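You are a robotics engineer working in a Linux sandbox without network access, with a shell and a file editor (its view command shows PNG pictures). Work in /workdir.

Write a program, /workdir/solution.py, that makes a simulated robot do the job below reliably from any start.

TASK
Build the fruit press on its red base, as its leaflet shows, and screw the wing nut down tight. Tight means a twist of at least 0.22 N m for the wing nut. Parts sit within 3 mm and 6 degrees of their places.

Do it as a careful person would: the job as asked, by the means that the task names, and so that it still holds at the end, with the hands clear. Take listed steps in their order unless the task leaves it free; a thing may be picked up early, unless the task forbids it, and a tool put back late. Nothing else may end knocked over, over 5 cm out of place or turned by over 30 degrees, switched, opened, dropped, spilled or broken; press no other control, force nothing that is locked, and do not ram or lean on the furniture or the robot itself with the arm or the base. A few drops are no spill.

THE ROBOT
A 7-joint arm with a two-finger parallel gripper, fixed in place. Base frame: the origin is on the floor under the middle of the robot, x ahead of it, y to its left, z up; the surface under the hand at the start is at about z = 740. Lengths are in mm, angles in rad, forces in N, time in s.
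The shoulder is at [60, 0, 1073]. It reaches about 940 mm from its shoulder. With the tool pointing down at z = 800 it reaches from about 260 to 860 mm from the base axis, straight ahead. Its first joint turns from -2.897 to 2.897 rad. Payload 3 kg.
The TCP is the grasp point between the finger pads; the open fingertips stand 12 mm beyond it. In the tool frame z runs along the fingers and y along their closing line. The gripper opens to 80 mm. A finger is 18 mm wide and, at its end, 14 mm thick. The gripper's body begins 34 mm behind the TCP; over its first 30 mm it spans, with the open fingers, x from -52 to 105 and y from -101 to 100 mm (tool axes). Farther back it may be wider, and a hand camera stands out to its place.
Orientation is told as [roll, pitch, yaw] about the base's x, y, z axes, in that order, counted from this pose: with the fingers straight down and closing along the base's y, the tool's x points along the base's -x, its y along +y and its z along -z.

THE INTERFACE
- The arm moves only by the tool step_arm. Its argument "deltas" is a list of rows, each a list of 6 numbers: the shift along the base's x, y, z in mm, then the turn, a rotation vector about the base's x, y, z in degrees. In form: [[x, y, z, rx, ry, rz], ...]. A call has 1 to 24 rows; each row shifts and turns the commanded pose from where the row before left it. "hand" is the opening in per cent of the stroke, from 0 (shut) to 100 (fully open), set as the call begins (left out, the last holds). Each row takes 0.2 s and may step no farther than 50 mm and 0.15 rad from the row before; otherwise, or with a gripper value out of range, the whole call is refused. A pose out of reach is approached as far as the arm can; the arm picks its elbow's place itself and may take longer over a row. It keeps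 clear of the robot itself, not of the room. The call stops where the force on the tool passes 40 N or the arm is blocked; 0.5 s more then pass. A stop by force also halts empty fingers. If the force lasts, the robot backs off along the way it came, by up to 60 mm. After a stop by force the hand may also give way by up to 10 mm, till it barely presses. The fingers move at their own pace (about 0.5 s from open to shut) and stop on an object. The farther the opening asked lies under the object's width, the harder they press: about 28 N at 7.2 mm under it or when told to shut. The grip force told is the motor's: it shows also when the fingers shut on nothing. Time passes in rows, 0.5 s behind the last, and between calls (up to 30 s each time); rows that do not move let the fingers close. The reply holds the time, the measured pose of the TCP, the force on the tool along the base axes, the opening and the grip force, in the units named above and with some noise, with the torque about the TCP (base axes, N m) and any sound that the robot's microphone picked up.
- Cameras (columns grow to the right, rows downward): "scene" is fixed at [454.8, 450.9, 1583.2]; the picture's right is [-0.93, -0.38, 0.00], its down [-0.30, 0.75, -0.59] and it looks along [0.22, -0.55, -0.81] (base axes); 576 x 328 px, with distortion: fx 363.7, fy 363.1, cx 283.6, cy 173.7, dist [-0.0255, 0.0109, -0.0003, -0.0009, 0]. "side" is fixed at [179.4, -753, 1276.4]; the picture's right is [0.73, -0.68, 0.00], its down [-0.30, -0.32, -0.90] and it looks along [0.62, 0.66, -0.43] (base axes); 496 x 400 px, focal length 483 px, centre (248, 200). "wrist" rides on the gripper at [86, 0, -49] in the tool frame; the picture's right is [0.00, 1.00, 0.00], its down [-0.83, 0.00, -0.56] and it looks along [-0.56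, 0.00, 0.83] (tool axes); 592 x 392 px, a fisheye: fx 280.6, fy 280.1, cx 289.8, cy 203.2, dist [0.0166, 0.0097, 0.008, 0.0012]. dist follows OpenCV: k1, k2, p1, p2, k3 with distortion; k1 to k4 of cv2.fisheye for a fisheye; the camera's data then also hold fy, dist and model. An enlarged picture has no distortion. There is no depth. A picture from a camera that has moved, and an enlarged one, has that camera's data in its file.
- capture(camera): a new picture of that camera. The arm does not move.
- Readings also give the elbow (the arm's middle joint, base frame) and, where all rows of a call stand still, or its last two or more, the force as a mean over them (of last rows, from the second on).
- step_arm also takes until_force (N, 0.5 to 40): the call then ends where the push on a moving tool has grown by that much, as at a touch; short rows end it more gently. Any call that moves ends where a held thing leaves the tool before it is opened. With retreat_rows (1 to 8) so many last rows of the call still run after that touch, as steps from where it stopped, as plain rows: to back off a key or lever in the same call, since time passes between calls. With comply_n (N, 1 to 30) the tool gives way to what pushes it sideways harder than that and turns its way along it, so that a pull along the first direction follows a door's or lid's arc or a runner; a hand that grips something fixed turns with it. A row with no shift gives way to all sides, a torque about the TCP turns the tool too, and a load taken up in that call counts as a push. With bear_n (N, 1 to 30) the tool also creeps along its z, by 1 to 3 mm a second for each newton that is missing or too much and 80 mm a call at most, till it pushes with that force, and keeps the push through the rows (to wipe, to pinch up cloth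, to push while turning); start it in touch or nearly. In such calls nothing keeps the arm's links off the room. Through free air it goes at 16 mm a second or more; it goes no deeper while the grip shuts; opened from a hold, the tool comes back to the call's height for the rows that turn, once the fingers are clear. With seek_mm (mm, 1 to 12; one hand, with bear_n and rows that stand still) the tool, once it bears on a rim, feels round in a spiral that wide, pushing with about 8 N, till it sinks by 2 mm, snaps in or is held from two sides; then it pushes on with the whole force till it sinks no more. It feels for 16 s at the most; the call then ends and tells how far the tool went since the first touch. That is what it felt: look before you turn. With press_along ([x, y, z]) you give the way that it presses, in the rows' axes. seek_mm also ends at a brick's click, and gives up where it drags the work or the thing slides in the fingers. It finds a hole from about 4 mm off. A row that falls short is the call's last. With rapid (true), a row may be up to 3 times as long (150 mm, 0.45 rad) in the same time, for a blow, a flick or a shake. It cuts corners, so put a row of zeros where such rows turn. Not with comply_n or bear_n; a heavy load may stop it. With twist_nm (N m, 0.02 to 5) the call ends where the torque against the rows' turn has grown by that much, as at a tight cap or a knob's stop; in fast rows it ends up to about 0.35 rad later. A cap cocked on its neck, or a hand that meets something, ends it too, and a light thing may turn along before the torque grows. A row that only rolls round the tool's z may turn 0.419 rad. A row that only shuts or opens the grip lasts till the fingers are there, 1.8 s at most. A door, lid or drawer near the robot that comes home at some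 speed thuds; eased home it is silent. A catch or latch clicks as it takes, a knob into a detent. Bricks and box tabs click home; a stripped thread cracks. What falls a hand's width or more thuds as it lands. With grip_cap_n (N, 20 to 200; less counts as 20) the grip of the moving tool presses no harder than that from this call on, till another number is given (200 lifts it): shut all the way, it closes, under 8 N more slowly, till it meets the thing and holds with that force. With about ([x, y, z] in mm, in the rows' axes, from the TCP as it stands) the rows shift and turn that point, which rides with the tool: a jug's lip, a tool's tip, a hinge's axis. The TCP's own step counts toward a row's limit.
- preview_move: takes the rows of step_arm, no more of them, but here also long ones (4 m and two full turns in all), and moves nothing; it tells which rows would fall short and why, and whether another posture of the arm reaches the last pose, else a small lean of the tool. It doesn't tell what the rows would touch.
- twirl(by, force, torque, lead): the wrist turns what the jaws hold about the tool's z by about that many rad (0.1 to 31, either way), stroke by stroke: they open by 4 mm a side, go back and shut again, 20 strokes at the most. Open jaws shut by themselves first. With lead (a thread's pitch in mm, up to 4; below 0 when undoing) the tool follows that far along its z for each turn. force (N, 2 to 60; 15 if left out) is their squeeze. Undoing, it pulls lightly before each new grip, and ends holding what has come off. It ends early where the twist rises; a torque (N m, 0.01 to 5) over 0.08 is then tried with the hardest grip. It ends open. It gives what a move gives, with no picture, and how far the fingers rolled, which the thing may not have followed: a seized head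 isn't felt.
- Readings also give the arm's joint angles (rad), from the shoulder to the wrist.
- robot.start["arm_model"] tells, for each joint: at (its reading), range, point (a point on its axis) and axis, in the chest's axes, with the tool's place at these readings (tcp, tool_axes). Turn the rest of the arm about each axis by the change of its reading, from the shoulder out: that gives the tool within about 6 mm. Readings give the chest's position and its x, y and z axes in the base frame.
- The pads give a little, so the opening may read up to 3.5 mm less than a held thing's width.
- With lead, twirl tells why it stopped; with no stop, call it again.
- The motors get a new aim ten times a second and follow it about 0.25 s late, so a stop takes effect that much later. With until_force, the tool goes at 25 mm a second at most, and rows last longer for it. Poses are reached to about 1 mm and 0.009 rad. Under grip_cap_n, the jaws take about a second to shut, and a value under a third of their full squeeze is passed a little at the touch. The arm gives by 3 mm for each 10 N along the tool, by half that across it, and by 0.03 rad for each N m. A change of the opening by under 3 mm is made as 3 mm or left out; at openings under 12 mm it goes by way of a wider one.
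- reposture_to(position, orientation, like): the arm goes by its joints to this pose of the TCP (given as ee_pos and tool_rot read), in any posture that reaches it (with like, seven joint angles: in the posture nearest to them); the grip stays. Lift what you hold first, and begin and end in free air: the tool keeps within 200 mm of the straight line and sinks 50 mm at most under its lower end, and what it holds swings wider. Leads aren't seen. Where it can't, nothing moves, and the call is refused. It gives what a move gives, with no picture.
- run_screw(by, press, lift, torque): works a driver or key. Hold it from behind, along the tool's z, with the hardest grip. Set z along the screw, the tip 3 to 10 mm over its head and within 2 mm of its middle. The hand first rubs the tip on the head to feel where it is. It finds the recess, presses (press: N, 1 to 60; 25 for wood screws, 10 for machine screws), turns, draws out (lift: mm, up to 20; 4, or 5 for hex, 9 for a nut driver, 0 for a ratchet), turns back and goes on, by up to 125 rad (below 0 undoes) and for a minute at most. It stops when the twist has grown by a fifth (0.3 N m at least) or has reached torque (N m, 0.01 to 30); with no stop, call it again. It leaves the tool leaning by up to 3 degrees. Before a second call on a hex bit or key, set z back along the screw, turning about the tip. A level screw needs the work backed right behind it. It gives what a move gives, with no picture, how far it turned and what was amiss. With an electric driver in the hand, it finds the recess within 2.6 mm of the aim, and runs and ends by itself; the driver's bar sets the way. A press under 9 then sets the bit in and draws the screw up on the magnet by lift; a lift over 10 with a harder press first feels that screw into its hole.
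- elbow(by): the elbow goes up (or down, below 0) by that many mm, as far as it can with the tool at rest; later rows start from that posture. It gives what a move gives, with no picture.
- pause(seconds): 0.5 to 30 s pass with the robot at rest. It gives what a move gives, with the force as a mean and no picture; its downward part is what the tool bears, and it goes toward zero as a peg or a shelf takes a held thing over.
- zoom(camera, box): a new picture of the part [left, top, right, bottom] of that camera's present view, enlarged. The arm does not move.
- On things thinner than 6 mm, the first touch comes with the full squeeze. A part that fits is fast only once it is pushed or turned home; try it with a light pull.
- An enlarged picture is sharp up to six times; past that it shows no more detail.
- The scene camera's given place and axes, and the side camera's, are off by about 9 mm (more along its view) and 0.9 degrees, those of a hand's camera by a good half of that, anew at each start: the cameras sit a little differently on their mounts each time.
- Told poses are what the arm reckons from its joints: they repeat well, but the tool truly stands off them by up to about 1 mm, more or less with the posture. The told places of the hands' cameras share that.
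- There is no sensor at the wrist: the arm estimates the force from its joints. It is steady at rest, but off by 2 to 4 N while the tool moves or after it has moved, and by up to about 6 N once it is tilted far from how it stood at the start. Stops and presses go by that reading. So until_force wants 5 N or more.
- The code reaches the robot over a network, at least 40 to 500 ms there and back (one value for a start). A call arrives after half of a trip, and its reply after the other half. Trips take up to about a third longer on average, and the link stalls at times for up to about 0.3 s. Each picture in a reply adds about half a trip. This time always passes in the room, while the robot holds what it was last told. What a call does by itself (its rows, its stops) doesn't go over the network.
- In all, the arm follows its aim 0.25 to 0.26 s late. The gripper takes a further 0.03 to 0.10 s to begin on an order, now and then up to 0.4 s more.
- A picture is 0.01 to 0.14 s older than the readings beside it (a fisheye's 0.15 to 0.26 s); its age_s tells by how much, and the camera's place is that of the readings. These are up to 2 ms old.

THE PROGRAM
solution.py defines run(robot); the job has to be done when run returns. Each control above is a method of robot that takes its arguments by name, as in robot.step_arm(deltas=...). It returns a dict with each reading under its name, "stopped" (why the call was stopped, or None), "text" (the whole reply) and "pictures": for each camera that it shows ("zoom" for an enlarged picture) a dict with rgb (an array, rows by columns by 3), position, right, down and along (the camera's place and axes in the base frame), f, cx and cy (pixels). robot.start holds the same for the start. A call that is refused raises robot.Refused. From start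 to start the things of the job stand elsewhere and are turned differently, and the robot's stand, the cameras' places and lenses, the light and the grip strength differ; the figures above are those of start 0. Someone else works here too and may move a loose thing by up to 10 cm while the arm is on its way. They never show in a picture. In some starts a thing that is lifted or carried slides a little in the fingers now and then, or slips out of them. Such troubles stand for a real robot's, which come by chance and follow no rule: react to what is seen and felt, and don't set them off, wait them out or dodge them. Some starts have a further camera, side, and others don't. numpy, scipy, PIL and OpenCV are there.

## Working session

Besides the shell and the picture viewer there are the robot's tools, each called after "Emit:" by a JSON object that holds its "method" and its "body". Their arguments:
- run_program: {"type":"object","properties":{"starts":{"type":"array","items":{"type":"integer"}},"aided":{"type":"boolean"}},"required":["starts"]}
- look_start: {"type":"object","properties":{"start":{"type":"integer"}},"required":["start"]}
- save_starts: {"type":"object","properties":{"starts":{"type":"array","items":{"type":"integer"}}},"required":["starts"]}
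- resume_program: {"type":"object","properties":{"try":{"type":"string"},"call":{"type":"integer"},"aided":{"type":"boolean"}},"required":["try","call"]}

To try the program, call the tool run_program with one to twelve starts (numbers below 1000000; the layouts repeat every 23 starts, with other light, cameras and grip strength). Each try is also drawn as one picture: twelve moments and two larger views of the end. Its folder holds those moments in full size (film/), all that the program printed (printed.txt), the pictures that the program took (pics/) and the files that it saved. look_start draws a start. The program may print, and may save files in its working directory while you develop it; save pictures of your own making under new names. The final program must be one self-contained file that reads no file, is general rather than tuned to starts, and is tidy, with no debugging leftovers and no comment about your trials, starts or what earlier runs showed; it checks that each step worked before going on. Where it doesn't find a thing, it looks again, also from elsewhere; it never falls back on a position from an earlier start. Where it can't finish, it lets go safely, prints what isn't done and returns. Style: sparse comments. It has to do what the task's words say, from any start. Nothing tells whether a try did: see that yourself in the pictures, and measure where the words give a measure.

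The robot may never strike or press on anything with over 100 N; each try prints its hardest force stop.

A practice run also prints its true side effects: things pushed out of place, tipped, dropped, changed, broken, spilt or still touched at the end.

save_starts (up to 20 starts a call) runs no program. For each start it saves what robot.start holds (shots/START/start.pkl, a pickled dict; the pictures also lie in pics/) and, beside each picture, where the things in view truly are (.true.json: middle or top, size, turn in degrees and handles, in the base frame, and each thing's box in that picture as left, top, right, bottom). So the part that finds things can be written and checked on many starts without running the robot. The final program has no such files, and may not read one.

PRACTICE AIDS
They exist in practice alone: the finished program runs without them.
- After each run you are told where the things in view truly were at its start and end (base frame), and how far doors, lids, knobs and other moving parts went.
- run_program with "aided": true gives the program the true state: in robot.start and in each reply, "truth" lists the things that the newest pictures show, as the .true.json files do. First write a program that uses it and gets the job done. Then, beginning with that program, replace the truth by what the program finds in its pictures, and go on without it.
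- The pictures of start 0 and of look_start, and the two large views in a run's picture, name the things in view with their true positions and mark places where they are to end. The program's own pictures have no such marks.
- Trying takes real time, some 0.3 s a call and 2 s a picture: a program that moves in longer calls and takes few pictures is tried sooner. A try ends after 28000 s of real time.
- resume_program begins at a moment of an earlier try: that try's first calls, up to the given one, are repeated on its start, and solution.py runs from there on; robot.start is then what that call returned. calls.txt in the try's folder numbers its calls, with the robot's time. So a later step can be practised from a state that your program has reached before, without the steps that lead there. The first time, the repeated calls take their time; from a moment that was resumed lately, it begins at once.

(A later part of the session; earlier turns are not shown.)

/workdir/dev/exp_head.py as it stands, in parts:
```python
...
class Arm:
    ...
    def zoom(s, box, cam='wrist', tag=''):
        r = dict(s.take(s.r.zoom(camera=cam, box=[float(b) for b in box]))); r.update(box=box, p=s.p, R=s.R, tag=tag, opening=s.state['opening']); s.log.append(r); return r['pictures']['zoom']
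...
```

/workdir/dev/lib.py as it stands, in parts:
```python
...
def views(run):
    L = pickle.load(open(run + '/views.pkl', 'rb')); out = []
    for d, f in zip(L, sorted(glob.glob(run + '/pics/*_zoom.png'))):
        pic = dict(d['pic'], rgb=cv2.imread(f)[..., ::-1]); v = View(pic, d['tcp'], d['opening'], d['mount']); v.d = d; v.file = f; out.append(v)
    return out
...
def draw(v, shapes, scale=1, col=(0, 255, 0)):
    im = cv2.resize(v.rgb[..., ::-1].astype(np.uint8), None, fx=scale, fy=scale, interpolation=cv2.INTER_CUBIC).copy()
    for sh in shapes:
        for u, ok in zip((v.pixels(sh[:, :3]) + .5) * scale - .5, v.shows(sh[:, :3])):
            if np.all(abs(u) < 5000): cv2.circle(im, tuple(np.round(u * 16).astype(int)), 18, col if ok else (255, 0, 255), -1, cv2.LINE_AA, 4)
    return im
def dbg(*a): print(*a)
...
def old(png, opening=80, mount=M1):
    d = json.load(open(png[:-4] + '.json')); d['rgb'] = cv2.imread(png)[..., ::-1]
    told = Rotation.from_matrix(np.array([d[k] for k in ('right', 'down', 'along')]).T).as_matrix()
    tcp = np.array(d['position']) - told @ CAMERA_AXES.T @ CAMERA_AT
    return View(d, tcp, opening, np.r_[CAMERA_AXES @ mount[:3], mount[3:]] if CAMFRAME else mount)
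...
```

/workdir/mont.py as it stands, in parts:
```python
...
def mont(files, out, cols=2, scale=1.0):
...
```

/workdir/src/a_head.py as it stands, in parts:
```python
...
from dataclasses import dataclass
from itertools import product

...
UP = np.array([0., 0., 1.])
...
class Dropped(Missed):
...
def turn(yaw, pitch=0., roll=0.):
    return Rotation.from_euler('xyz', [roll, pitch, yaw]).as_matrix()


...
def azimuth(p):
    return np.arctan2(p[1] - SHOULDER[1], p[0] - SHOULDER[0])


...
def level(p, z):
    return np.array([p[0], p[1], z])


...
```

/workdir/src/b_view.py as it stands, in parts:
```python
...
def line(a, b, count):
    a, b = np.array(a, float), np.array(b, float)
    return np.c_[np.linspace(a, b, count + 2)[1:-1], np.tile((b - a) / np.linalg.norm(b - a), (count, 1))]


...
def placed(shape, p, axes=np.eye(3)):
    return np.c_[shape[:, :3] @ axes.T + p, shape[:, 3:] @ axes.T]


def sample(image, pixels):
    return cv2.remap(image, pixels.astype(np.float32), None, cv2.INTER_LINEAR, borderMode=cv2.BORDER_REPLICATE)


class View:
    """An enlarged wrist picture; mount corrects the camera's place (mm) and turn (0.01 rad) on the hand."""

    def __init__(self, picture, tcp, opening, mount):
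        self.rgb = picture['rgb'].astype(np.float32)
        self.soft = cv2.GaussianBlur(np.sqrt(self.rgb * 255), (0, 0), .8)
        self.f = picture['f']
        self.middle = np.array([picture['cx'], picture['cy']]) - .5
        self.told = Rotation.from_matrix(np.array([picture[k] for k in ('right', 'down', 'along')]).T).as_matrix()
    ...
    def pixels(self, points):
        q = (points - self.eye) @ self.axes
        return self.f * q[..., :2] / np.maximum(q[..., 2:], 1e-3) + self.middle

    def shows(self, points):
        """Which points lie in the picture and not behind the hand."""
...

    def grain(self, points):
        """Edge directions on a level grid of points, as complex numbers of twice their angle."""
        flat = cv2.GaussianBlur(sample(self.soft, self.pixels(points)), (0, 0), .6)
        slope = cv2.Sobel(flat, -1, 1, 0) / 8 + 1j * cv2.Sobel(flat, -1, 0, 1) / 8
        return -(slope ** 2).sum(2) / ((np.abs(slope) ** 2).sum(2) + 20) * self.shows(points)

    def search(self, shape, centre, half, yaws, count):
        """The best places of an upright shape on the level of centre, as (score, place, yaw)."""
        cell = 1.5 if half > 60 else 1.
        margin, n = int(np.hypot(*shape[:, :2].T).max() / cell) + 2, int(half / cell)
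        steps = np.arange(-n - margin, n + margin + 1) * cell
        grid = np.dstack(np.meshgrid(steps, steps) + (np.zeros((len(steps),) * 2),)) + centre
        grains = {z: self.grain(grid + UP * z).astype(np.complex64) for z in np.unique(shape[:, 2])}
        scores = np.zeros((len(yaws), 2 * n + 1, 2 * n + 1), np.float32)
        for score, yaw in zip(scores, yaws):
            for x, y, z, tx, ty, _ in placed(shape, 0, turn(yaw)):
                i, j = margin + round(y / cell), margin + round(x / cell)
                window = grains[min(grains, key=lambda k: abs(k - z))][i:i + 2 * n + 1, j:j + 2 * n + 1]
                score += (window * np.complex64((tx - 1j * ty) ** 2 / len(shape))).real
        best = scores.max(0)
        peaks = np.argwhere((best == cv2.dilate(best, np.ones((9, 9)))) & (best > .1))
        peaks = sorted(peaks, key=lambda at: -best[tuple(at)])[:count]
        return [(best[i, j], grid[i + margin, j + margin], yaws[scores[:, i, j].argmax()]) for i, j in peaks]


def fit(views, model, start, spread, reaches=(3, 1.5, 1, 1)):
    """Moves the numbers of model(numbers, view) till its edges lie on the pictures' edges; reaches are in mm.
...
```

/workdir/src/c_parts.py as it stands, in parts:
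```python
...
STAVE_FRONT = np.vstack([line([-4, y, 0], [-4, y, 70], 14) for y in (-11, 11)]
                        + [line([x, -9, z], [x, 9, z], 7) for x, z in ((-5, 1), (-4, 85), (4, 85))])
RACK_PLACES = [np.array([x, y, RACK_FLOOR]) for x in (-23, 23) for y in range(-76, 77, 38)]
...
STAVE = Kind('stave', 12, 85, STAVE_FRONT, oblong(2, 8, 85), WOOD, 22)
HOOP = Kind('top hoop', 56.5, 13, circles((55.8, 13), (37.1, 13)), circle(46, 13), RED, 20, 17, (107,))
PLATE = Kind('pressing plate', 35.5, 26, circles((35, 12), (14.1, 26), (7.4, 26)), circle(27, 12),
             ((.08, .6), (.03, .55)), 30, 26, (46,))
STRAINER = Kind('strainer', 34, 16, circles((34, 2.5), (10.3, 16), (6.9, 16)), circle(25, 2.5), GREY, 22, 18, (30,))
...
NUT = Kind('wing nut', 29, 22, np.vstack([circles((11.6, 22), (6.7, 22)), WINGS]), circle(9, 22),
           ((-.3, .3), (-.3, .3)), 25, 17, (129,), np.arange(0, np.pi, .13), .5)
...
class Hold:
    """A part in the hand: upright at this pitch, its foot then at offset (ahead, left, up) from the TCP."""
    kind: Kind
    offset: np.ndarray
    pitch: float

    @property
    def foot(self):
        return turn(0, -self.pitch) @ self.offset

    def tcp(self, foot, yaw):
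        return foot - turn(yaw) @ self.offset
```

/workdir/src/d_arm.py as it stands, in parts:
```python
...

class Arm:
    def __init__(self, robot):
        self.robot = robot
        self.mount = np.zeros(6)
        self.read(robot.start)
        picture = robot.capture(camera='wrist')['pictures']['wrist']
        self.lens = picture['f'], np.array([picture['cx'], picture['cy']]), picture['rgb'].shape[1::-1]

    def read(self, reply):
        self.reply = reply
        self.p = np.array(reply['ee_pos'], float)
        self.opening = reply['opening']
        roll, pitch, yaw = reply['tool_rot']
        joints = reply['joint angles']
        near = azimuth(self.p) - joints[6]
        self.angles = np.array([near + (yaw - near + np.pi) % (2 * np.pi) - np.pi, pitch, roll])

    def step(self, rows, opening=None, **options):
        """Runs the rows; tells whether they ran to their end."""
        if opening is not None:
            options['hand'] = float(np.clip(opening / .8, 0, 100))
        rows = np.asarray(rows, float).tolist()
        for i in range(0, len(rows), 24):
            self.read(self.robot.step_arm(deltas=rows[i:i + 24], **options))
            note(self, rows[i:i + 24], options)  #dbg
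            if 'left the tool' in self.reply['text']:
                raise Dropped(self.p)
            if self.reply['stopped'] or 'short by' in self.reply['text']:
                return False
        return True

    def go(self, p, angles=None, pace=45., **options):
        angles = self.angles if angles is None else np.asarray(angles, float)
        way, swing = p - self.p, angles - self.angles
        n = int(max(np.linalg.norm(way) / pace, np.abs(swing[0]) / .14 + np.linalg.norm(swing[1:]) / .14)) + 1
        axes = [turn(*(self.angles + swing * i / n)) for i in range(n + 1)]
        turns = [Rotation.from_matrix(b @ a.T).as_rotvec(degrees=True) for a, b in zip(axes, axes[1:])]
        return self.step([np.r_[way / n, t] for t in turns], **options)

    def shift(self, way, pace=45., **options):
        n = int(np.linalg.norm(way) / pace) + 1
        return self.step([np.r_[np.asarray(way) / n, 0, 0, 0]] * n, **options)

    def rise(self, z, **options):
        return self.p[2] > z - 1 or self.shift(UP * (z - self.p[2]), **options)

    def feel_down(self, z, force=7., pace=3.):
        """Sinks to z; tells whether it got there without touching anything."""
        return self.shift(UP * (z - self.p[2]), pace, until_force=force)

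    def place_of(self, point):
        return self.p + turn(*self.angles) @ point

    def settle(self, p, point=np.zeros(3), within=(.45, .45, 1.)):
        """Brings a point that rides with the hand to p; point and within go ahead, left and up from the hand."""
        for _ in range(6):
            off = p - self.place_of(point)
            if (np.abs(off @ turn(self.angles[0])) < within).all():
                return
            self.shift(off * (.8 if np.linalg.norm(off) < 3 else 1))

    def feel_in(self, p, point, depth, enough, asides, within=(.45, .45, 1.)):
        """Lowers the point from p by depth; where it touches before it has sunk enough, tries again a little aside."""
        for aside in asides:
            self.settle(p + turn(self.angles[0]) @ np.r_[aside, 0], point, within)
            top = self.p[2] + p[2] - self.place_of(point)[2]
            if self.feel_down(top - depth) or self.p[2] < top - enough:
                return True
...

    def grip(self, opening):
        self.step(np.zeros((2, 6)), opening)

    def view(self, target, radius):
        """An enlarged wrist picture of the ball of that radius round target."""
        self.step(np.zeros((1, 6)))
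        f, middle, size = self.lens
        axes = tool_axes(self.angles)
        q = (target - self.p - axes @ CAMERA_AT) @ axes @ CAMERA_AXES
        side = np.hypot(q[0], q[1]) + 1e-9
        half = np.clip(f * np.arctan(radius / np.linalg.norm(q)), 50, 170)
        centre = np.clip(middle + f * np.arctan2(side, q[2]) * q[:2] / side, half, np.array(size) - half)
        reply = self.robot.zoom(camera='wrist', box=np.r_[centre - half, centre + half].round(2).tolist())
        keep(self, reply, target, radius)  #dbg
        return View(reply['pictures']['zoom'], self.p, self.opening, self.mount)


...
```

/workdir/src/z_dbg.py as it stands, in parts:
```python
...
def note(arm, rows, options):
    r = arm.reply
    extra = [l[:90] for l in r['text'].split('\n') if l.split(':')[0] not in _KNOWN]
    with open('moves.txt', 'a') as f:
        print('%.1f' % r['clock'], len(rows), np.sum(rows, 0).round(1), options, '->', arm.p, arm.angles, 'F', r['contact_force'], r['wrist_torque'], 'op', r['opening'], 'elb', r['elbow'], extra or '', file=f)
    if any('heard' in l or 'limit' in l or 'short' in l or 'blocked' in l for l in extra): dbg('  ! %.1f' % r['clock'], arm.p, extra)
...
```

Emit:
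{"method": "run_program", "body": {"starts": [0,1]}}

```text
start 0: the program ran to its end; ended at 455 s after 340 calls; force stops 0; side effects: none; picture: runs/020_start0/film.png
truly, at the start (base frame, mm): oak stave middle [815.0, 196.0, 788.0], turned 178.0 degrees; oak stave middle [813.0, 158.0, 788.0], turned 178.0 degrees; oak stave middle [812.0, 120.0, 788.0], turned 178.0 degrees; oak stave middle [810.0, 82.0, 788.0], turned 178.0 degrees; oak stave middle [809.0, 44.0, 788.0], turned 178.0 degrees; oak stave middle [861.0, 194.0, 788.0], turned 178.0 degrees; oak stave middle [859.0, 156.0, 788.0], turned 178.0 degrees; oak stave middle [858.0, 118.0, 788.0], turned 178.0 degrees; oak stave middle [856.0, 80.0, 788.0], turned 178.0 degrees; oak stave middle [855.0, 42.0, 788.0], turned 178.0 degrees; strainer plate middle [650.0, -193.0, 748.0], turned 86.0 degrees; pressing plate middle [857.0, -177.0, 753.0], turned 155.0 degrees; pressing block middle [656.0, -312.0, 752.0], turned 166.0 degrees; pressing block middle [689.0, -455.0, 752.0], turned -137.0 degrees; thrust collar middle [796.0, -443.0, 744.0], turned -31.0 degrees; top hoop middle [622.0, -3.0, 746.0], turned 141.0 degrees
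truly, at the end (base frame, mm): oak stave middle [723.0, -127.0, 812.0], turned -144.0 degrees; oak stave middle [813.0, 158.0, 788.0], turned 178.0 degrees; oak stave middle [723.0, -73.0, 812.0], turned 144.0 degrees; oak stave middle [774.0, -56.0, 812.0], turned 72.0 degrees; oak stave middle [806.0, -100.0, 812.0], turned 0.0 degrees; oak stave middle [797.0, -127.0, 812.0], turned -36.0 degrees; oak stave middle [746.0, -143.0, 812.0], turned -108.0 degrees; oak stave middle [714.0, -100.0, 812.0], turned -180.0 degrees; oak stave middle [746.0, -56.0, 812.0], turned 108.0 degrees; oak stave middle [774.0, -143.0, 812.0], turned -72.0 degrees; strainer plate middle [760.0, -99.0, 778.0], turned 75.0 degrees; pressing plate middle [857.0, -177.0, 753.0], turned 155.0 degrees; pressing block middle [656.0, -312.0, 752.0], turned 166.0 degrees; pressing block middle [689.0, -455.0, 752.0], turned -137.0 degrees; thrust collar middle [796.0, -443.0, 744.0], turned -31.0 degrees; top hoop middle [622.0, -3.0, 746.0], turned 141.0 degrees
stave 4: it slipped out of the fingers; trying again
Stopped: no stave is within reach. Not done: stave 10, pressing plate, top hoop, pressing block, pressing block, thrust collar, wing nut, tighten the wing nut

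start 1: the program ran to its end; ended at 334 s after 224 calls; force stops 0; side effects: fp stave9 is still touched; picture: runs/020_start1/film.png
truly, at the start (base frame, mm): oak stave middle [688.0, 187.0, 788.0], turned 145.0 degrees; oak stave middle [666.0, 156.0, 788.0], turned 145.0 degrees; oak stave middle [644.0, 124.0, 788.0], turned 145.0 degrees; oak stave middle [622.0, 93.0, 788.0], turned 145.0 degrees; oak stave middle [600.0, 62.0, 788.0], turned 145.0 degrees; oak stave middle [726.0, 160.0, 788.0], turned 145.0 degrees; oak stave middle [704.0, 129.0, 788.0], turned 145.0 degrees; oak stave middle [682.0, 98.0, 788.0], turned 145.0 degrees; oak stave middle [660.0, 67.0, 788.0], turned 145.0 degrees; oak stave middle [638.0, 36.0, 788.0], turned 145.0 degrees; strainer plate middle [379.0, -283.0, 748.0], turned -81.0 degrees; pressing plate middle [558.0, -309.0, 753.0], turned -76.0 degrees; pressing block middle [655.0, -457.0, 752.0], turned -127.0 degrees; pressing block middle [717.0, -210.0, 752.0], turned -154.0 degrees; thrust collar middle [518.0, -473.0, 744.0], turned -103.0 degrees; top hoop middle [407.0, -99.0, 746.0], turned 172.0 degrees
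truly, at the end (base frame, mm): oak stave middle [688.0, 187.0, 788.0], turned 145.0 degrees; oak stave middle [666.0, 155.0, 788.0], turned 145.0 degrees; oak stave middle [624.0, -194.0, 812.0], turned -72.0 degrees; oak stave middle [573.0, -123.0, 812.0], turned 144.0 degrees; oak stave middle [624.0, -106.0, 812.0], turned 72.0 degrees; oak stave middle [726.0, 160.0, 788.0], turned 145.0 degrees; oak stave middle [704.0, 129.0, 788.0], turned 145.0 degrees; oak stave middle [682.0, 98.0, 788.0], turned 145.0 degrees; oak stave middle [653.0, -151.0, 960.0], turned 180.0 degrees; oak stave middle [573.0, -177.0, 812.0], turned -144.0 degrees; strainer plate middle [610.0, -150.0, 778.0], turned -54.0 degrees; pressing plate middle [558.0, -309.0, 753.0], turned -76.0 degrees; pressing block middle [655.0, -457.0, 752.0], turned -127.0 degrees; pressing block middle [717.0, -210.0, 752.0], turned -154.0 degrees; thrust collar middle [518.0, -473.0, 744.0], turned -103.0 degrees; top hoop middle [407.0, -99.0, 746.0], turned 172.0 degrees
Stopped: a stave does not go into its pocket. Not done: stave 5, stave 6, stave 7, stave 8, stave 9, stave 10, pressing plate, top hoop, pressing block, pressing block, thrust collar, wing nut, tighten the wing nut
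```

```bash
cd /workdir; tail -n +7 runs/020_start0/log.txt | cut -c1-200; echo; tail -n +7 runs/020_start1/log.txt | cut -c1-200
```

```text
[6 34] calibrated [759.89 -99.9  739.28  -0.     4.63  -0.42  -7.03  -0.28  -0.57  -0.02] 0.9124629080118695
[6 34] spout 3.1405610497068768
[14 76] stock [('hoop', [622.1, -2.7], 0.96), ('plate', [856.9, -177.2], 0.93), ('strainer', [650.1, -193.0], 0.94), ('block', [657.1, -311.7], 0.97), ('block', [689.9, -455.7], 0.97), ('collar', [795
[15 83] rack [834.51 118.56 739.28] 3.098510875055283 0.6623253
[15 83] grip strainer -10.9 11.59 [ 650.13 -192.99  757.28] [-0.05  0.    0.  ] 38
[16 88] last look [-0.4   0.22 -0.01] 0.88
[17 101] held strainer [-0.92 -0.27  0.53  0.44] 0.8
[17 101] release strainer [760.9 -99.8 869.1] 112.72985172652545 112.5
[18 113] seat strainer [ 0.36  0.6  -3.75] 0.91 [-0.02 -0.  ]
[18 113] stave [808.26  43.62 744.98] [-0.04  0.    0.  ] room 40.1 pocket 0 3.14
[19 116] last look [ 0.53 -0.12  0.  ] 1.0
[20 134] held stave [-0.51  0.38  0.56 -0.01] 0.96
[20 134] release [805.4 -99.  856.2] [ 0.12  0.57 -9.64] -9.700000000000045
[21 143] stands [-0.55 -0.24  1.84] 0.85
[21 143] stave [809.89  81.58 744.98] [-0.04  0.    0.  ] room 101.0 pocket 2 -1.89
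[22 150] last look [ 0.11 -0.13  0.  ] 0.97
[23 167] held stave [ 1.32  0.89  0.03 -0.66] 1.0
[23 167] release [773.6 -54.7 855.7] [ -0.42  -0.18 -11.58] -11.700000000000045
[24 180] stands [ 1.43 -0.51 -1.66] 0.88
[24 180] stave [811.53 119.55 744.98] [-0.04  0.    0.  ] room 99.3 pocket 4 -0.63
[25 186] last look [ 0.03 -0.03  0.  ] 0.97
[26 201] held stave [-0.92  0.29  1.06  0.43] 0.94
[26 201] release [723.6 -73.9 856.3] [-0.28 -0.16 -9.84] -9.700000000000045
[27 211] stands [-0.47 -0.33  1.43] 0.76
[27 211] stave [813.17 157.51 744.98] [-0.04  0.    0.  ] room 97.7 pocket 6 0.63
[28 216] last look [ 0.05 -0.11  0.  ] 1.0
[29 232] stock [('hoop', [622.1, -2.7], 0.96), ('plate', [856.9, -177.2], 0.93), ('block', [657.1, -311.7], 0.97), ('block', [689.9, -455.7], 0.97), ('collar', [795.8, -443.3], 0.94), ('nut', [662.1, 
[29 232] stave [814.8  195.48 744.98] [-0.04  0.    0.  ] room 96.1 pocket 6 0.63
[30 236] last look [-0.03 -0.39  0.  ] 0.74
[30 236] touched 2.6 of 17.0 [0. 0.]
[31 264] held stave [-0.9  -0.54  1.04  0.01] 0.96
[31 264] release [ 723.  -126.2  856.5] [-0.11 -0.29 -9.36] -9.700000000000045
[32 274] stands [-0.63 -0.17  1.55] 0.79
[32 274] stave [854.21  41.64 744.98] [-0.04 -0.1   0.  ] room 36.0 pocket 8 1.88
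[33 282] last look [ 0.62 -0.32  0.  ] 0.79
[34 303] held stave [ 0.84  0.08  1.1  -2.47] 0.87
[34 303] release [ 774.8 -144.1  854.4] [  0.26  -0.01 -11.1 ] -12.700000000000045
[35 313] stands [-0.42  0.12  1.63] 0.65
[35 313] stave [855.85  79.6  744.98] [-0.04 -0.1   0.  ] room 54.3 pocket 3 -1.26
[36 321] last look [ 0.31 -0.07  0.  ] 0.97
[37 342] held stave [ 0.4   0.66  0.22 -0.31] 0.98
[37 342] release [744.9 -56.6 867.6] [-0.47 -0.26 -4.29] -4.7000000000000455
[38 352] stands [ 2.06 -0.38 -1.79] 0.82
[38 352] stave [857.49 117.57 744.98] [-0.04 -0.1   0.  ] room 58.8 pocket 5 -0.0
[39 356] last look [0.41 0.16 0.  ] 1.0
[40 375] held stave [-0.38  0.43  0.64 -0.14] 0.96
[40 375] release [ 713.7 -100.2  867.2] [-0.35 -0.35 -3.77] -3.700000000000159
[41 387] stands [-0.53 -0.01  1.18] 0.94
[41 387] stave [859.12 155.53 744.98] [-0.04 -0.2   0.  ] room 62.5 pocket 7 1.26
[42 391] last look [0.33 0.11 0.  ] 1.0
[43 408] held stave [-1.01  0.07 -0.63  0.1 ] 0.92
[43 408] release [ 746.  -143.   867.5] [ 0.41 -0.14 -4.33] -4.7000000000000455
[44 417] stands [-0.37 -0.03  1.11] 0.91
[44 417] stave [860.76 193.5  744.98] [-0.04 -0.2   0.  ] room 60.9 pocket 9 2.51
[45 425] last look [-0.05 -0.07  0.  ] 1.0
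[46 443] held stave [ 1.86 -0.48 -0.2  -0.67] 0.94
[46 443] release [ 798.2 -127.8  866.9] [ 0.16  0.26 -5.1 ] -5.2000000000000455
[47 453] stands [ 1.71 -0.76 -1.59] 0.82

[6 34] calibrated [ 610.44 -150.18  739.19    0.     -0.87   -2.67    3.37    0.21    0.15    0.15] 0.8867457962413452
[6 34] spout 3.1427213996713843
[14 79] stock [('hoop', [407.5, -98.8], 0.97), ('plate', [558.9, -307.6], 0.9), ('strainer', [380.0, -283.1], 0.91), ('block', [716.5, -211.8], 0.97), ('block', [655.2, -454.9], 0.95), ('collar', [519
[15 86] rack [663.68 111.92 739.19] 2.52700116511352 0.85158795
[15 86] grip strainer -11.0 58.04 [ 380.04 -283.1   757.19] [-0.72  0.    0.  ] 38
[16 92] last look [-0.61 -0.37 -0.  ] 0.87
[17 109] held strainer [-0.39 -0.28  0.37  0.42] 0.81
[17 109] release strainer [ 610.4 -149.9  868.8] 111.87236502153996 111.5
[18 124] seat strainer [ 0.89  0.13 -2.44] 0.93 [-0.01 -0.  ]
[18 124] stave [601.07  63.09 744.89] [-0.61  0.    0.  ] room 127.5 pocket 2 -1.88
[19 128] last look [ 0.49 -0.82  0.  ] 0.79
[20 150] held stave [ 1.01  1.04 -0.27 -0.29] 0.91
[20 150] release [ 623.9 -105.2  856.1] [ -0.13  -0.38 -10.97] -11.200000000000045
[21 161] stands [-0.38 -0.08  1.16] 0.91
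[21 161] stave [622.98  94.14 744.89] [-0.61  0.    0.  ] room 105.6 pocket 4 -0.63
[22 166] last look [ 0.69 -0.74  0.  ] 0.71
[23 188] held stave [-1.12  0.48  1.    0.54] 0.89
[23 188] release [ 573.  -124.2  857. ] [-0.41  0.14 -8.89] -9.200000000000045
[24 200] stands [-0.55  0.23  1.02] 0.88
[24 200] stave [638.65  36.57 744.89] [-0.61  0.    0.  ] room 45.4 pocket 6 0.63
[25 203] last look [ 0.51 -0.93  0.  ] 1.0
[26 220] held stave [ 0.21  0.8   0.42 -0.43] 0.81
[26 220] release [ 573.5 -177.9  855.8] [ 0.26  0.27 -9.98] -10.200000000000045
[27 230] stands [-0.03 -0.1   1.25] 0.88
[27 230] stave [644.89 125.18 744.89] [-0.61  0.    0.  ] room 83.7 pocket 8 1.89
[28 238] last look [ 0.5  -0.81  0.  ] 0.88
[29 261] held stave [ 0.74  0.37  0.13 -0.52] 0.81
[29 261] release [ 625.4 -193.8  856.3] [ 0.24  0.31 -9.77] -10.200000000000045
[30 271] stands [-0.34 -0.1   1.37] 0.85
[30 271] stave [660.56  67.61 744.89] [-0.61  0.    0.  ] room 68.0 pocket 0 0.0
[31 280] last look [ 0.26 -0.75  0.  ] 1.0
[32 298] held stave [0.91 0.71 0.02 2.14] 0.62
[32 298] touched 4.7 of 16.7 [0 0]
[32 298] touched 4.8 of 16.7 [-0.05  1.6 ]
[32 298] touched 4.7 of 16.7 [-1.41  0.76]
[32 298] touched 4.6 of 16.7 [-1.36 -0.85]
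[32 298] touched 4.9 of 16.7 [ 0.06 -1.6 ]
[32 298] touched 5.3 of 16.7 [ 1.42 -0.74]
[32 298] touched 5.1 of 16.7 [1.35 0.86]
```

```bash
cd /workdir; awk '$1>214 && $1<228' runs/020_start0/moves.txt | cut -c1-330; grep -n "left the" -B3 runs/019_start0/moves.txt | cut -c1-200; cat > dev/t7.py <<'E'
exec(open('/workdir/dev/lib.py').read())
ims=[]
for run,ids in (('020_start0',(20,23,34,46)),('020_start1',(20,23,29,32))):
    V=views('runs/'+run)
    for i in ids:
        v=V[i]; H=turn(*v.d['angles']); pitch=round(v.d['angles'][1],1); g=9 if i>36 else 14; off=np.array([0,0,-85-12*np.cos(pitch)+g])
        m=lambda x,v: placed(STAVE.shape,v.tcp+H@turn(0,-x[3])@x[:3],H@turn(0,-x[3]))
        x,q=fit([v],m,[*off,pitch],[2,.5,3,.06]); print(i,x-[*off,pitch],q)
        ims.append(draw(v,[m(x,v)]))
mont(ims,'pics/m1.png',4,.8)
E
python3 dev/t7.py
```

```text
214.2 6 [ 90.1 231.4 -63.5  -0.1  -0.7  33.6] {'hand': 32.5} -> [814.1 157.  866.6] [-0.04 -0.01 -0.  ] F [1.1, 0.0, 0.9] [0.1, -0.02, 0.08] op 26.4 elb [356.0, 75.9, 1187.2] 
215.9 1 [0. 0. 0. 0. 0. 0.] {} -> [813.8 158.  866.5] [-0.04 -0.01 -0.  ] F [1.3, -0.2, 0.9] [0.09, -0.04, 0.05] op 26.4 elb [356.0, 77.1, 1187.0] 
217.4 1 [ -0.6  -0.6 -16.5   0.1   0.3  -0.2] {} -> [813.9 156.7 850.8] [-0.05  0.01  0.  ] F [2.7, 0.9, 0.8] [0.0, 0.08, 0.04] op 26.4 elb [359.9, 75.9, 1177.9] 
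218.4 1 [-0.7 -0.6 -5.8  0.   0.   0. ] {} -> [812.4 156.6 843.2] [-0.05  0.01  0.  ] F [1.3, -1.1, 1.0] [0.14, -0.08, 0.08] op 26.4 elb [360.0, 75.9, 1175.9] 
219.4 1 [ 0.6 -0.4  1.4  0.   0.   0. ] {} -> [812.8 156.7 844.8] [-0.05  0.01  0.  ] F [1.0, -0.9, 0.3] [0.05, -0.12, 0.02] op 26.4 elb [360.0, 75.9, 1175.9] 
220.4 1 [ 0.3 -0.5  0.1  0.   0.   0. ] {} -> [813.2 155.4 845.7] [-0.05  0.01  0.  ] F [0.9, -1.0, 0.3] [0.04, -0.06, 0.02] op 26.4 elb [360.0, 76.0, 1177.0] 
221.5 1 [-0.   0.5 -0.6  0.   0.   0. ] {} -> [814.1 156.  844.4] [-0.05  0.01  0.  ] F [2.1, -1.2, 0.5] [0.09, 0.21, 0.1] op 26.4 elb [361.0, 76.0, 1175.3] 
222.5 1 [-0.8  0.   0.5  0.   0.   0. ] {} -> [812.9 156.5 844.7] [-0.05  0.01  0.  ] F [2.1, -0.9, 0.5] [0.07, 0.11, 0.04] op 26.4 elb [360.1, 76.0, 1176.9] 
223.5 1 [ 0.2 -0.4  0.2  0.   0.   0. ] {} -> [813.  155.3 845.7] [-0.05  0.01  0.  ] F [2.1, -0.5, 0.5] [0.0, 0.16, 0.16] op 26.4 elb [360.1, 76.0, 1176.9] 
225.5 6 [  0.    0.  -17.7   0.    0.    0. ] {'until_force': 7.0} -> [813.  156.3 827.5] [-0.05  0.01  0.  ] F [1.7, 0.5, 0.7] [0.0, 0.0, 0.13] op 26.4 elb [362.8, 77.0, 1166.9] 
226.9 2 [0. 0. 0. 0. 0. 0.] {'hand': 0.0} -> [813.2 155.8 827.6] [-0.05  0.01  0.  ] F [1.7, 0.2, 0.5] [0.03, -0.03, 0.14] op 21.5 elb [363.1, 76.2, 1167.2] 
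43-97.5 2 [0. 0. 0. 0. 0. 0.] {'hand': 0.0} -> [ 651.4 -192.2  757. ] [-0.06  0.   -0.  ] F [1.7, -0.2, 1.6] [-0.04, 0.02, 0.2] op 21.5 elb [326.9, -51.0, 1254.0] 
44-98.5 1 [0. 0. 3. 0. 0. 0.] {} -> [ 651.  -192.2  759.6] [-0.06  0.   -0.  ] F [1.7, 0.7, 0.5] [-0.14, 0.1, 0.14] op 21.5 elb [326.2, -51.1, 1255.0] 
45-100.0 3 [ 0.  0. 40.  0.  0.  0.] {} -> [ 651.3 -191.8  799.7] [-0.06  0.   -0.  ] F [1.1, -1.3, 0.1] [0.29, -0.01, 0.0] op 21.5 elb [308.9, -46.0, 1279.1] 
46:101.4 3 [  0.    0.  129.3   0.    0.    0. ] {} -> [ 650.8 -191.9  929. ] [-0.06 -0.   -0.01] F [1.5, -0.4, 0.4] [0.01, 0.14, 0.0] op 0.0 elb [253.1, -36.8, 1334.2] ['heard: thud', 'stopped in row
20 [-0.27  0.38  0.63  0.  ] 0.9574468085106383
23 [ 1.61  0.88 -0.71 -0.01] 0.9787234042553191
34 [ 0.55  0.08  0.84 -0.04] 0.851063829787234
46 [ 1.51 -0.48 -0.78 -0.01] 0.9387755102040817
20 [ 1.22  1.04 -0.62 -0.  ] 0.9361702127659575
23 [-0.88  0.47  0.58  0.01] 0.8936170212765957
29 [ 0.33  0.38  0.29 -0.01] 0.8085106382978723
32 [ 1.38  0.72 -0.06  0.04] 0.6170212765957447
```

View /workdir/pics/m1.png

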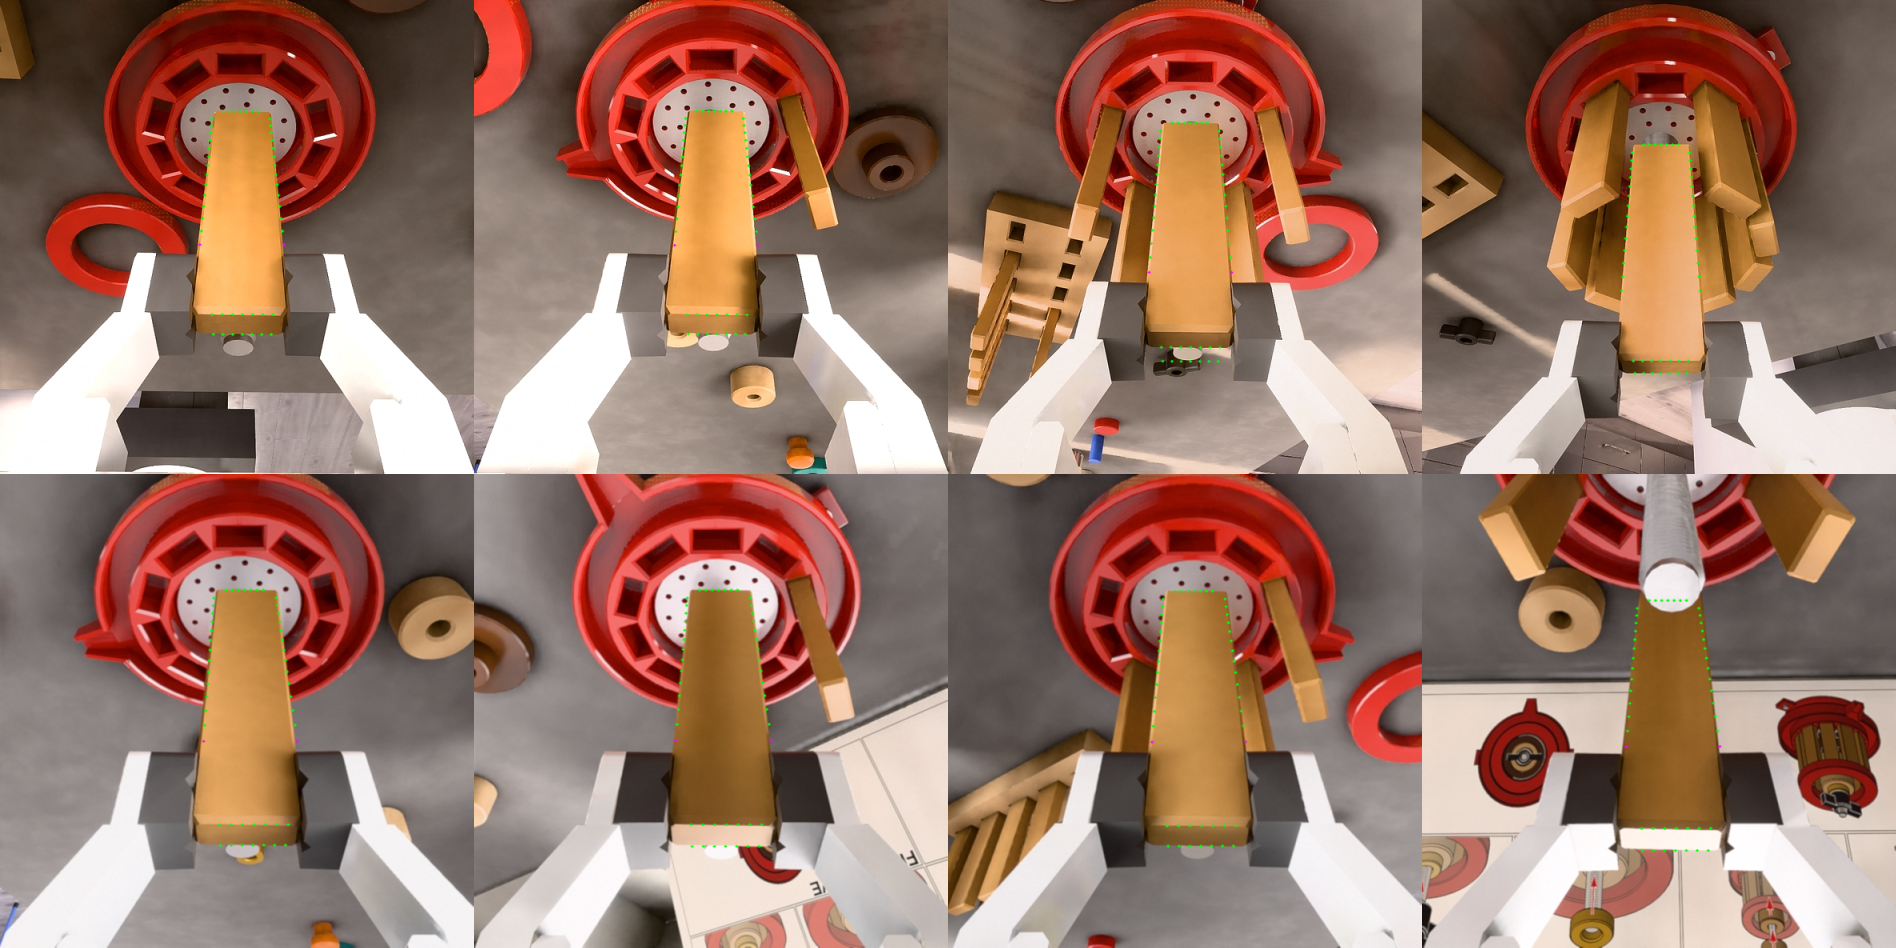

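```bash
cd /workdir; cat > dev/t8.py <<'E'
import re,numpy as np,glob
np.set_printoptions(precision=2,suppress=True)
R=[]
for f in glob.glob('runs/02*/moves.txt'):
    for l in open(f):
        m=re.findall(r'\[([^\]]*)\]',l); R.append((np.array(m[0].split(),float),np.array(m[1].split(),float),'stopped' in l or 'short' in l,int(l.split()[1])))
E=[(R[i][1]-R[i-1][1]-R[i][0][:3],np.abs(R[i][0]).max(),R[i][2] or R[i-1][2],R[i][0][:3]) for i in range(1,len(R))]
for name,lo,hi in (('zero',-1,.01),('tiny',.01,2),('mid',2,30),('big',30,999)):
    I=[i for i in range(2,len(E)) if lo<E[i][1]<=hi and not E[i][2] and not E[i-1][2] and np.abs(E[i][0]).max()<5 and np.abs(E[i-1][0]).max()<5]
    a=np.array([E[i][0] for i in I]); b=np.array([E[i-1][0] for i in I]); c=np.array([E[i-2][0] for i in I]).clip(-3,3)
    print(name,len(I),'mean',a.mean(0),'sd',a.std(0),'lag1',np.array([np.corrcoef(a[:,k],b[:,k])[0,1] for k in range(3)]),'lag2',np.array([np.corrcoef(a[:,k],c[:,k])[0,1] for k in range(3)]))
E
python3 dev/t8.py; grep -c . runs/020_start0/moves.txt; sed -n 1,6p runs/020_start0/calls.txt | cut -c1-200
```

```text
zero 111 mean [-0.02  0.01  0.  ] sd [0.21 0.27 0.27] lag1 [-0.51 -0.49 -0.56] lag2 [ 0.01  0.07 -0.01]
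tiny 68 mean [ 0.01 -0.04 -0.09] sd [0.38 0.57 0.52] lag1 [-0.36 -0.64 -0.35] lag2 [-0.19  0.15 -0.19]
mid 123 mean [-0.04  0.09 -0.01] sd [0.37 0.37 0.53] lag1 [-0.41 -0.48 -0.52] lag2 [ 0.08 -0.11 -0.17]
big 147 mean [ 0.04 -0.04  0.03] sd [0.45 0.55 0.61] lag1 [-0.25 -0.39 -0.31] lag2 [0.06 0.07 0.02]
291
1 0.2 s capture
2 3.3 s step_arm
3 5.0 s step_arm
4 5.3 s zoom
5 7.5 s step_arm
6 8.5 s step_arm
```

```bash
cd /workdir; python3 - <<'E'
s=open('src/d_arm.py').read()
a=s.index("class Arm:"); b=s.index("    def grip(")
s=s[:a]+'''class Arm:
    """p and angles are measured; aim is the commanded pose, round which they scatter from call to call."""

    def __init__(self, robot):
        self.robot = robot
        self.mount = np.zeros(6)
        self.read(robot.start)
        self.aim = np.r_[self.p, self.angles]
        picture = robot.capture(camera='wrist')['pictures']['wrist']
        self.lens = picture['f'], np.array([picture['cx'], picture['cy']]), picture['rgb'].shape[1::-1]

    def read(self, reply):
        self.reply = reply
        self.p = np.array(reply['ee_pos'], float)
        self.opening = reply['opening']
        roll, pitch, yaw = reply['tool_rot']
        near = azimuth(self.p) - reply['joint angles'][6]
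        self.angles = np.array([near + (yaw - near + np.pi) % (2 * np.pi) - np.pi, pitch, roll])

    def go(self, p, angles=None, opening=None, pace=45., twist=.14, rows=1, **options):
        """Moves straight to the pose, by at most pace mm and twist rad a row; tells whether it got there."""
        goal = np.r_[p, self.aim[3:] if angles is None else angles]
        way = goal - self.aim
        count = max(rows, int(max(np.linalg.norm(way[:3]) / pace, (abs(way[3]) + np.hypot(*way[4:])) / twist)) + 1)
        poses = np.linspace(self.aim, goal, count + 1)
        if opening is not None:
            options['hand'] = float(np.clip(opening / .8, 0, 100))
        for i in range(0, count, 24):
            piece = poses[i:i + 25]
            deltas = [np.r_[b[:3] - a[:3], Rotation.from_matrix(turn(*b[3:]) @ turn(*a[3:]).T).as_rotvec(degrees=True)].tolist()
                      for a, b in zip(piece, piece[1:])]
            self.read(self.robot.step_arm(deltas=deltas, **options))
            note(self, deltas, options)  #dbg
            off = np.r_[self.p, self.angles] - piece[-1]
            arrived = not self.reply['stopped'] and 'short by' not in self.reply['text']
            self.aim = piece[-1] + off * (.2 if arrived and 'bear_n' not in options else 1)
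            if 'left the tool' in self.reply['text']:
                raise Dropped(self.p)
            if not arrived:
                return False
        return True

    def shift(self, way, **options):
        return self.go(self.aim[:3] + way, **options)

    def rise(self, z, **options):
        return self.p[2] > z - 1 or self.go(level(self.aim, z), **options)

    def feel_in(self, top, depth, enough, asides):
        """Lowers the TCP from top by depth; where it touches before it has sunk enough, tries again a little aside."""
        for aside in asides:
            start = top + turn(self.aim[3]) @ np.r_[aside, 0]
            self.go(start)
            if self.go(start - UP * depth, pace=3, until_force=7) or self.p[2] < top[2] - enough:
                return True
            dbg('touched %.1f of %.1f' % (top[2] - self.p[2], depth), np.array(aside))  #dbg
            self.go(start)
        return False

'''+s[b:]
s=s.replace("self.step(np.zeros((2, 6)), opening)","self.shift(0, opening=opening, rows=2)").replace("self.step(np.zeros((1, 6)))","self.shift(0)")
open('src/d_arm.py','w').write(s)

s=open('src/b_view.py').read()
s=s.replace('''    def grain(self, points):
        """Edge directions on a level grid of points, as complex numbers of twice their angle."""
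        flat = cv2.GaussianBlur(sample(self.soft, self.pixels(points)), (0, 0), .6)
        slope = cv2.Sobel(flat, -1, 1, 0) / 8 + 1j * cv2.Sobel(flat, -1, 0, 1) / 8
        return -(slope ** 2).sum(2) / ((np.abs(slope) ** 2).sum(2) + 20) * self.shows(points)
''','''    def agreement(self, shapes):
        """For each of many shapes, how well the picture's edges run along it, up to 1."""
        u = self.pixels(shapes[..., :3])
        along = (self.pixels(shapes[..., :3] + shapes[..., 3:] * .05) - u) @ [1, -1j]
        field = grain(self.soft, 1.2, 3)
        seen = sample(np.dstack([field.real, field.imag]), u) @ [1, 1j]
        return (seen * along ** 2 / (np.abs(along) ** 2 + 1e-9)).real.mean(-1)
''')
s=s.replace("grains = {z: self.grain(grid + UP * z).astype(np.complex64) for z in np.unique(shape[:, 2])}",
"grains = {z: grain(sample(self.soft, self.pixels(grid + UP * z)), .6, 20) * self.shows(grid + UP * z)\n                  for z in np.unique(shape[:, 2])}")
s=s.replace('''class View:''','''def grain(image, blur, noise):
    """The directions of an image's edges, as complex numbers of twice their angle."""
    image = cv2.GaussianBlur(image, (0, 0), blur)
    slope = cv2.Sobel(image, -1, 1, 0) / 8 + 1j * cv2.Sobel(image, -1, 0, 1) / 8
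    return (-(slope ** 2).sum(2) / ((np.abs(slope) ** 2).sum(2) + noise)).astype(np.complex64)


class View:''')
open('src/b_view.py','w').write(s)

s=open('src/c_parts.py').read()
s=s.replace("[line([x, -9, z], [x, 9, z], 7) for x, z in ((-5, 1), (-4, 85), (4, 85))]","[line([x, -9, z], [x, 9, z], n) for x, z, n in ((-5, 1, 14), (-5, 84, 5), (-4, 85, 8), (4, 85, 12))]")
a=s.index("    @property\n    def foot")
s=s[:a]+'''    def tcp(self, foot, yaw):
        return foot - turn(yaw) @ self.offset

    def measured(self, view):
        """The hold as the view shows it after any slide or swing between the pads, and the share of edges that agree."""
        hand, start = view.tool * [-1, 1, -1], np.r_[self.offset, self.pitch]

        def model(x, _):
            axes = hand @ turn(0, -x[3])
            return placed(self.kind.shape, view.tcp + axes @ x[:3], axes)

        def odds(x):
            return -np.sum(np.log1p(((x - start) / [1.5, 9, 5, .1]) ** 2), -1) / 40

        slides = np.array(list(product(np.arange(-4, 4.1), [0], np.arange(-12, 2.5, .6), [0])))
        guesses = []
        for swing in np.arange(-.4, .4, .7 / max(self.kind.height, self.kind.radius)):
            xs = start + slides + [0, 0, 0, swing]
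            moves = slides[:, None, :3] @ (hand @ turn(0, -xs[0, 3])).T
            scores = view.agreement(model(start + [0, 0, 0, swing], view) + np.dstack([moves, 0 * moves])) + odds(xs)
            guesses.append((scores.max(), xs[scores.argmax()]))
        guesses = [start] + [x for _, x in sorted(guesses, key=lambda guess: -guess[0])[:3]]
        x, share = max((fit([view], model, x, [1, .5, 1.5, .03], (1.2, .8, .8)) for x in guesses),
                       key=lambda result: result[1] + odds(result[0]))
        return Hold(self.kind, x[:3], x[3]), share
'''
open('src/c_parts.py','w').write(s)
s=open('src/b_view.py').read()
s=s.replace('''        field = grain(self.soft, 1.2, 3)
        seen = sample(np.dstack([field.real, field.imag]), u) @ [1, 1j]
''','''        seen = sample(self.directions, u) @ [1, 1j]
''').replace('''    def agreement(''','''    @cached_property
    def directions(self):
        field = grain(self.soft, 1.2, 3)
        return np.dstack([field.real, field.imag])

    def agreement(''')
open('src/b_view.py','w').write(s)
s=open('src/a_head.py').read()
s=s.replace("from itertools","from functools import cached_property\nfrom itertools")
open('src/a_head.py','w').write(s)
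E
cat > dev/t7.py <<'E'
exec(open('/workdir/dev/lib.py').read())
ims=[]
for run,ids in (('020_start0',(17,20,23,26,31,34,37,40,43,46)),('020_start1',(17,20,23,26,29,32))):
    V=views('runs/'+run)
    for i in ids:
        v=V[i]; H=turn(*v.d['angles']); pitch=round(v.d['angles'][1],1); g=9 if i>36 else 14; off=np.array([0,0,-85-12*np.cos(pitch)+g]); k=STAVE
        if i==17: off=np.array([0,0,-18.]); k=STRAINER
        t0=time.time(); h,q=Hold(k,off,pitch).measured(v); print(i,h.offset-off,'%.1f'%np.degrees(h.pitch-pitch),round(q,2),'foot',turn(0,pitch-h.pitch)@h.offset-off,'%.1fs'%(time.time()-t0))
        if i in (34,17): ims.append(draw(v,[placed(k.shape,v.tcp+H@turn(0,-h.pitch)@h.offset,H@turn(0,-h.pitch))]))
F=sorted(glob.glob('runs/012_start1/pics/*zoom.png'))
for f,k,op,off in((F[25],PLATE,29,[0,0,-25]),('runs/013_start1/pics/306_zoom.png',HOOP,20,[0,-46.5,-16]),('runs/014_start1/pics/384_zoom.png',NUT,24.6,[0,0,-17])):
    v=old(f,op); H=v.tool*[-1,1,-1]
    for s in ([0,0,0,0],[2,0,6,.1],[-2,0,4,-.2]):
        h,q=Hold(k,off+np.array(s[:3]),s[3]).measured(v); print(k.name,h.offset-off,'%.1f'%np.degrees(h.pitch),round(q,2))
    ims.append(draw(v,[placed(k.shape,v.tcp+H@turn(0,-h.pitch)@h.offset,H@turn(0,-h.pitch))]))
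mont(ims,'pics/m1.png',3,.9)
E
python3 dev/t7.py
```

```text
17 [-0.88 -0.26  0.88] 0.4 0.8 foot [-0.77 -0.26  0.87] 0.2s
20 [-0.61  0.33  0.77] 0.3 0.98 foot [-0.24  0.33  0.77] 0.2s
23 [ 0.78  0.8  -0.24] -0.2 0.97 foot [ 0.5   0.8  -0.25] 0.2s
26 [-0.78  0.32  0.03] 0.3 0.98 foot [-0.32  0.32  0.03] 0.2s
31 [-0.11 -0.56  0.06] -0.3 0.97 foot [-0.52 -0.56  0.06] 0.2s
34 [ 0.25 -0.09 -2.5 ] -0.5 0.97 foot [-0.49 -0.09 -2.5 ] 0.2s
37 [ 0.24  0.57 -0.51] -0.2 0.99 foot [-0.12  0.57 -0.51] 0.2s
40 [-0.41  0.5   0.5 ] 0.0 0.96 foot [-0.4  0.5  0.5] 0.2s
43 [ 0.5   0.11 -1.11] -0.3 0.96 foot [ 0.03  0.11 -1.11] 0.2s
46 [ 1.15 -0.49 -0.66] -0.5 0.97 foot [ 0.43 -0.49 -0.66] 0.2s
17 [ 0.11 -0.27  0.26] 0.7 0.82 foot [ 0.32 -0.27  0.26] 0.1s
20 [ 0.24  0.9  -0.18] 0.2 0.91 foot [ 0.56  0.9  -0.18] 0.2s
23 [-0.47  0.41  0.34] 0.5 0.88 foot [0.2  0.41 0.34] 0.2s
26 [0.05 0.79 0.74] -0.1 0.83 foot [-0.14  0.79  0.74] 0.2s
29 [-0.07  0.32  0.44] -0.2 0.85 foot [-0.38  0.32  0.44] 0.2s
32 [-0.06  0.77  0.65] 0.4 0.65 foot [0.47 0.77 0.65] 0.2s
pressing plate [ 0.35 -0.35 -1.04] 0.7 0.83
pressing plate [ 0.37 -0.35 -1.05] 0.7 0.83
pressing plate [ 0.34 -0.35 -1.04] 0.6 0.83
top hoop [ 0.94 -0.41 -0.07] -0.2 0.81
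top hoop [ 0.92 -0.38 -0.05] -0.2 0.79
top hoop [-0.49  0.42  0.23] 0.3 0.78
wing nut [ 1.62 -0.45 -0.45] 0.5 0.71
wing nut [ 1.4  -0.43 -0.34] 0.3 0.69
wing nut [-0.94 -0.62  0.76] -0.7 0.7
```

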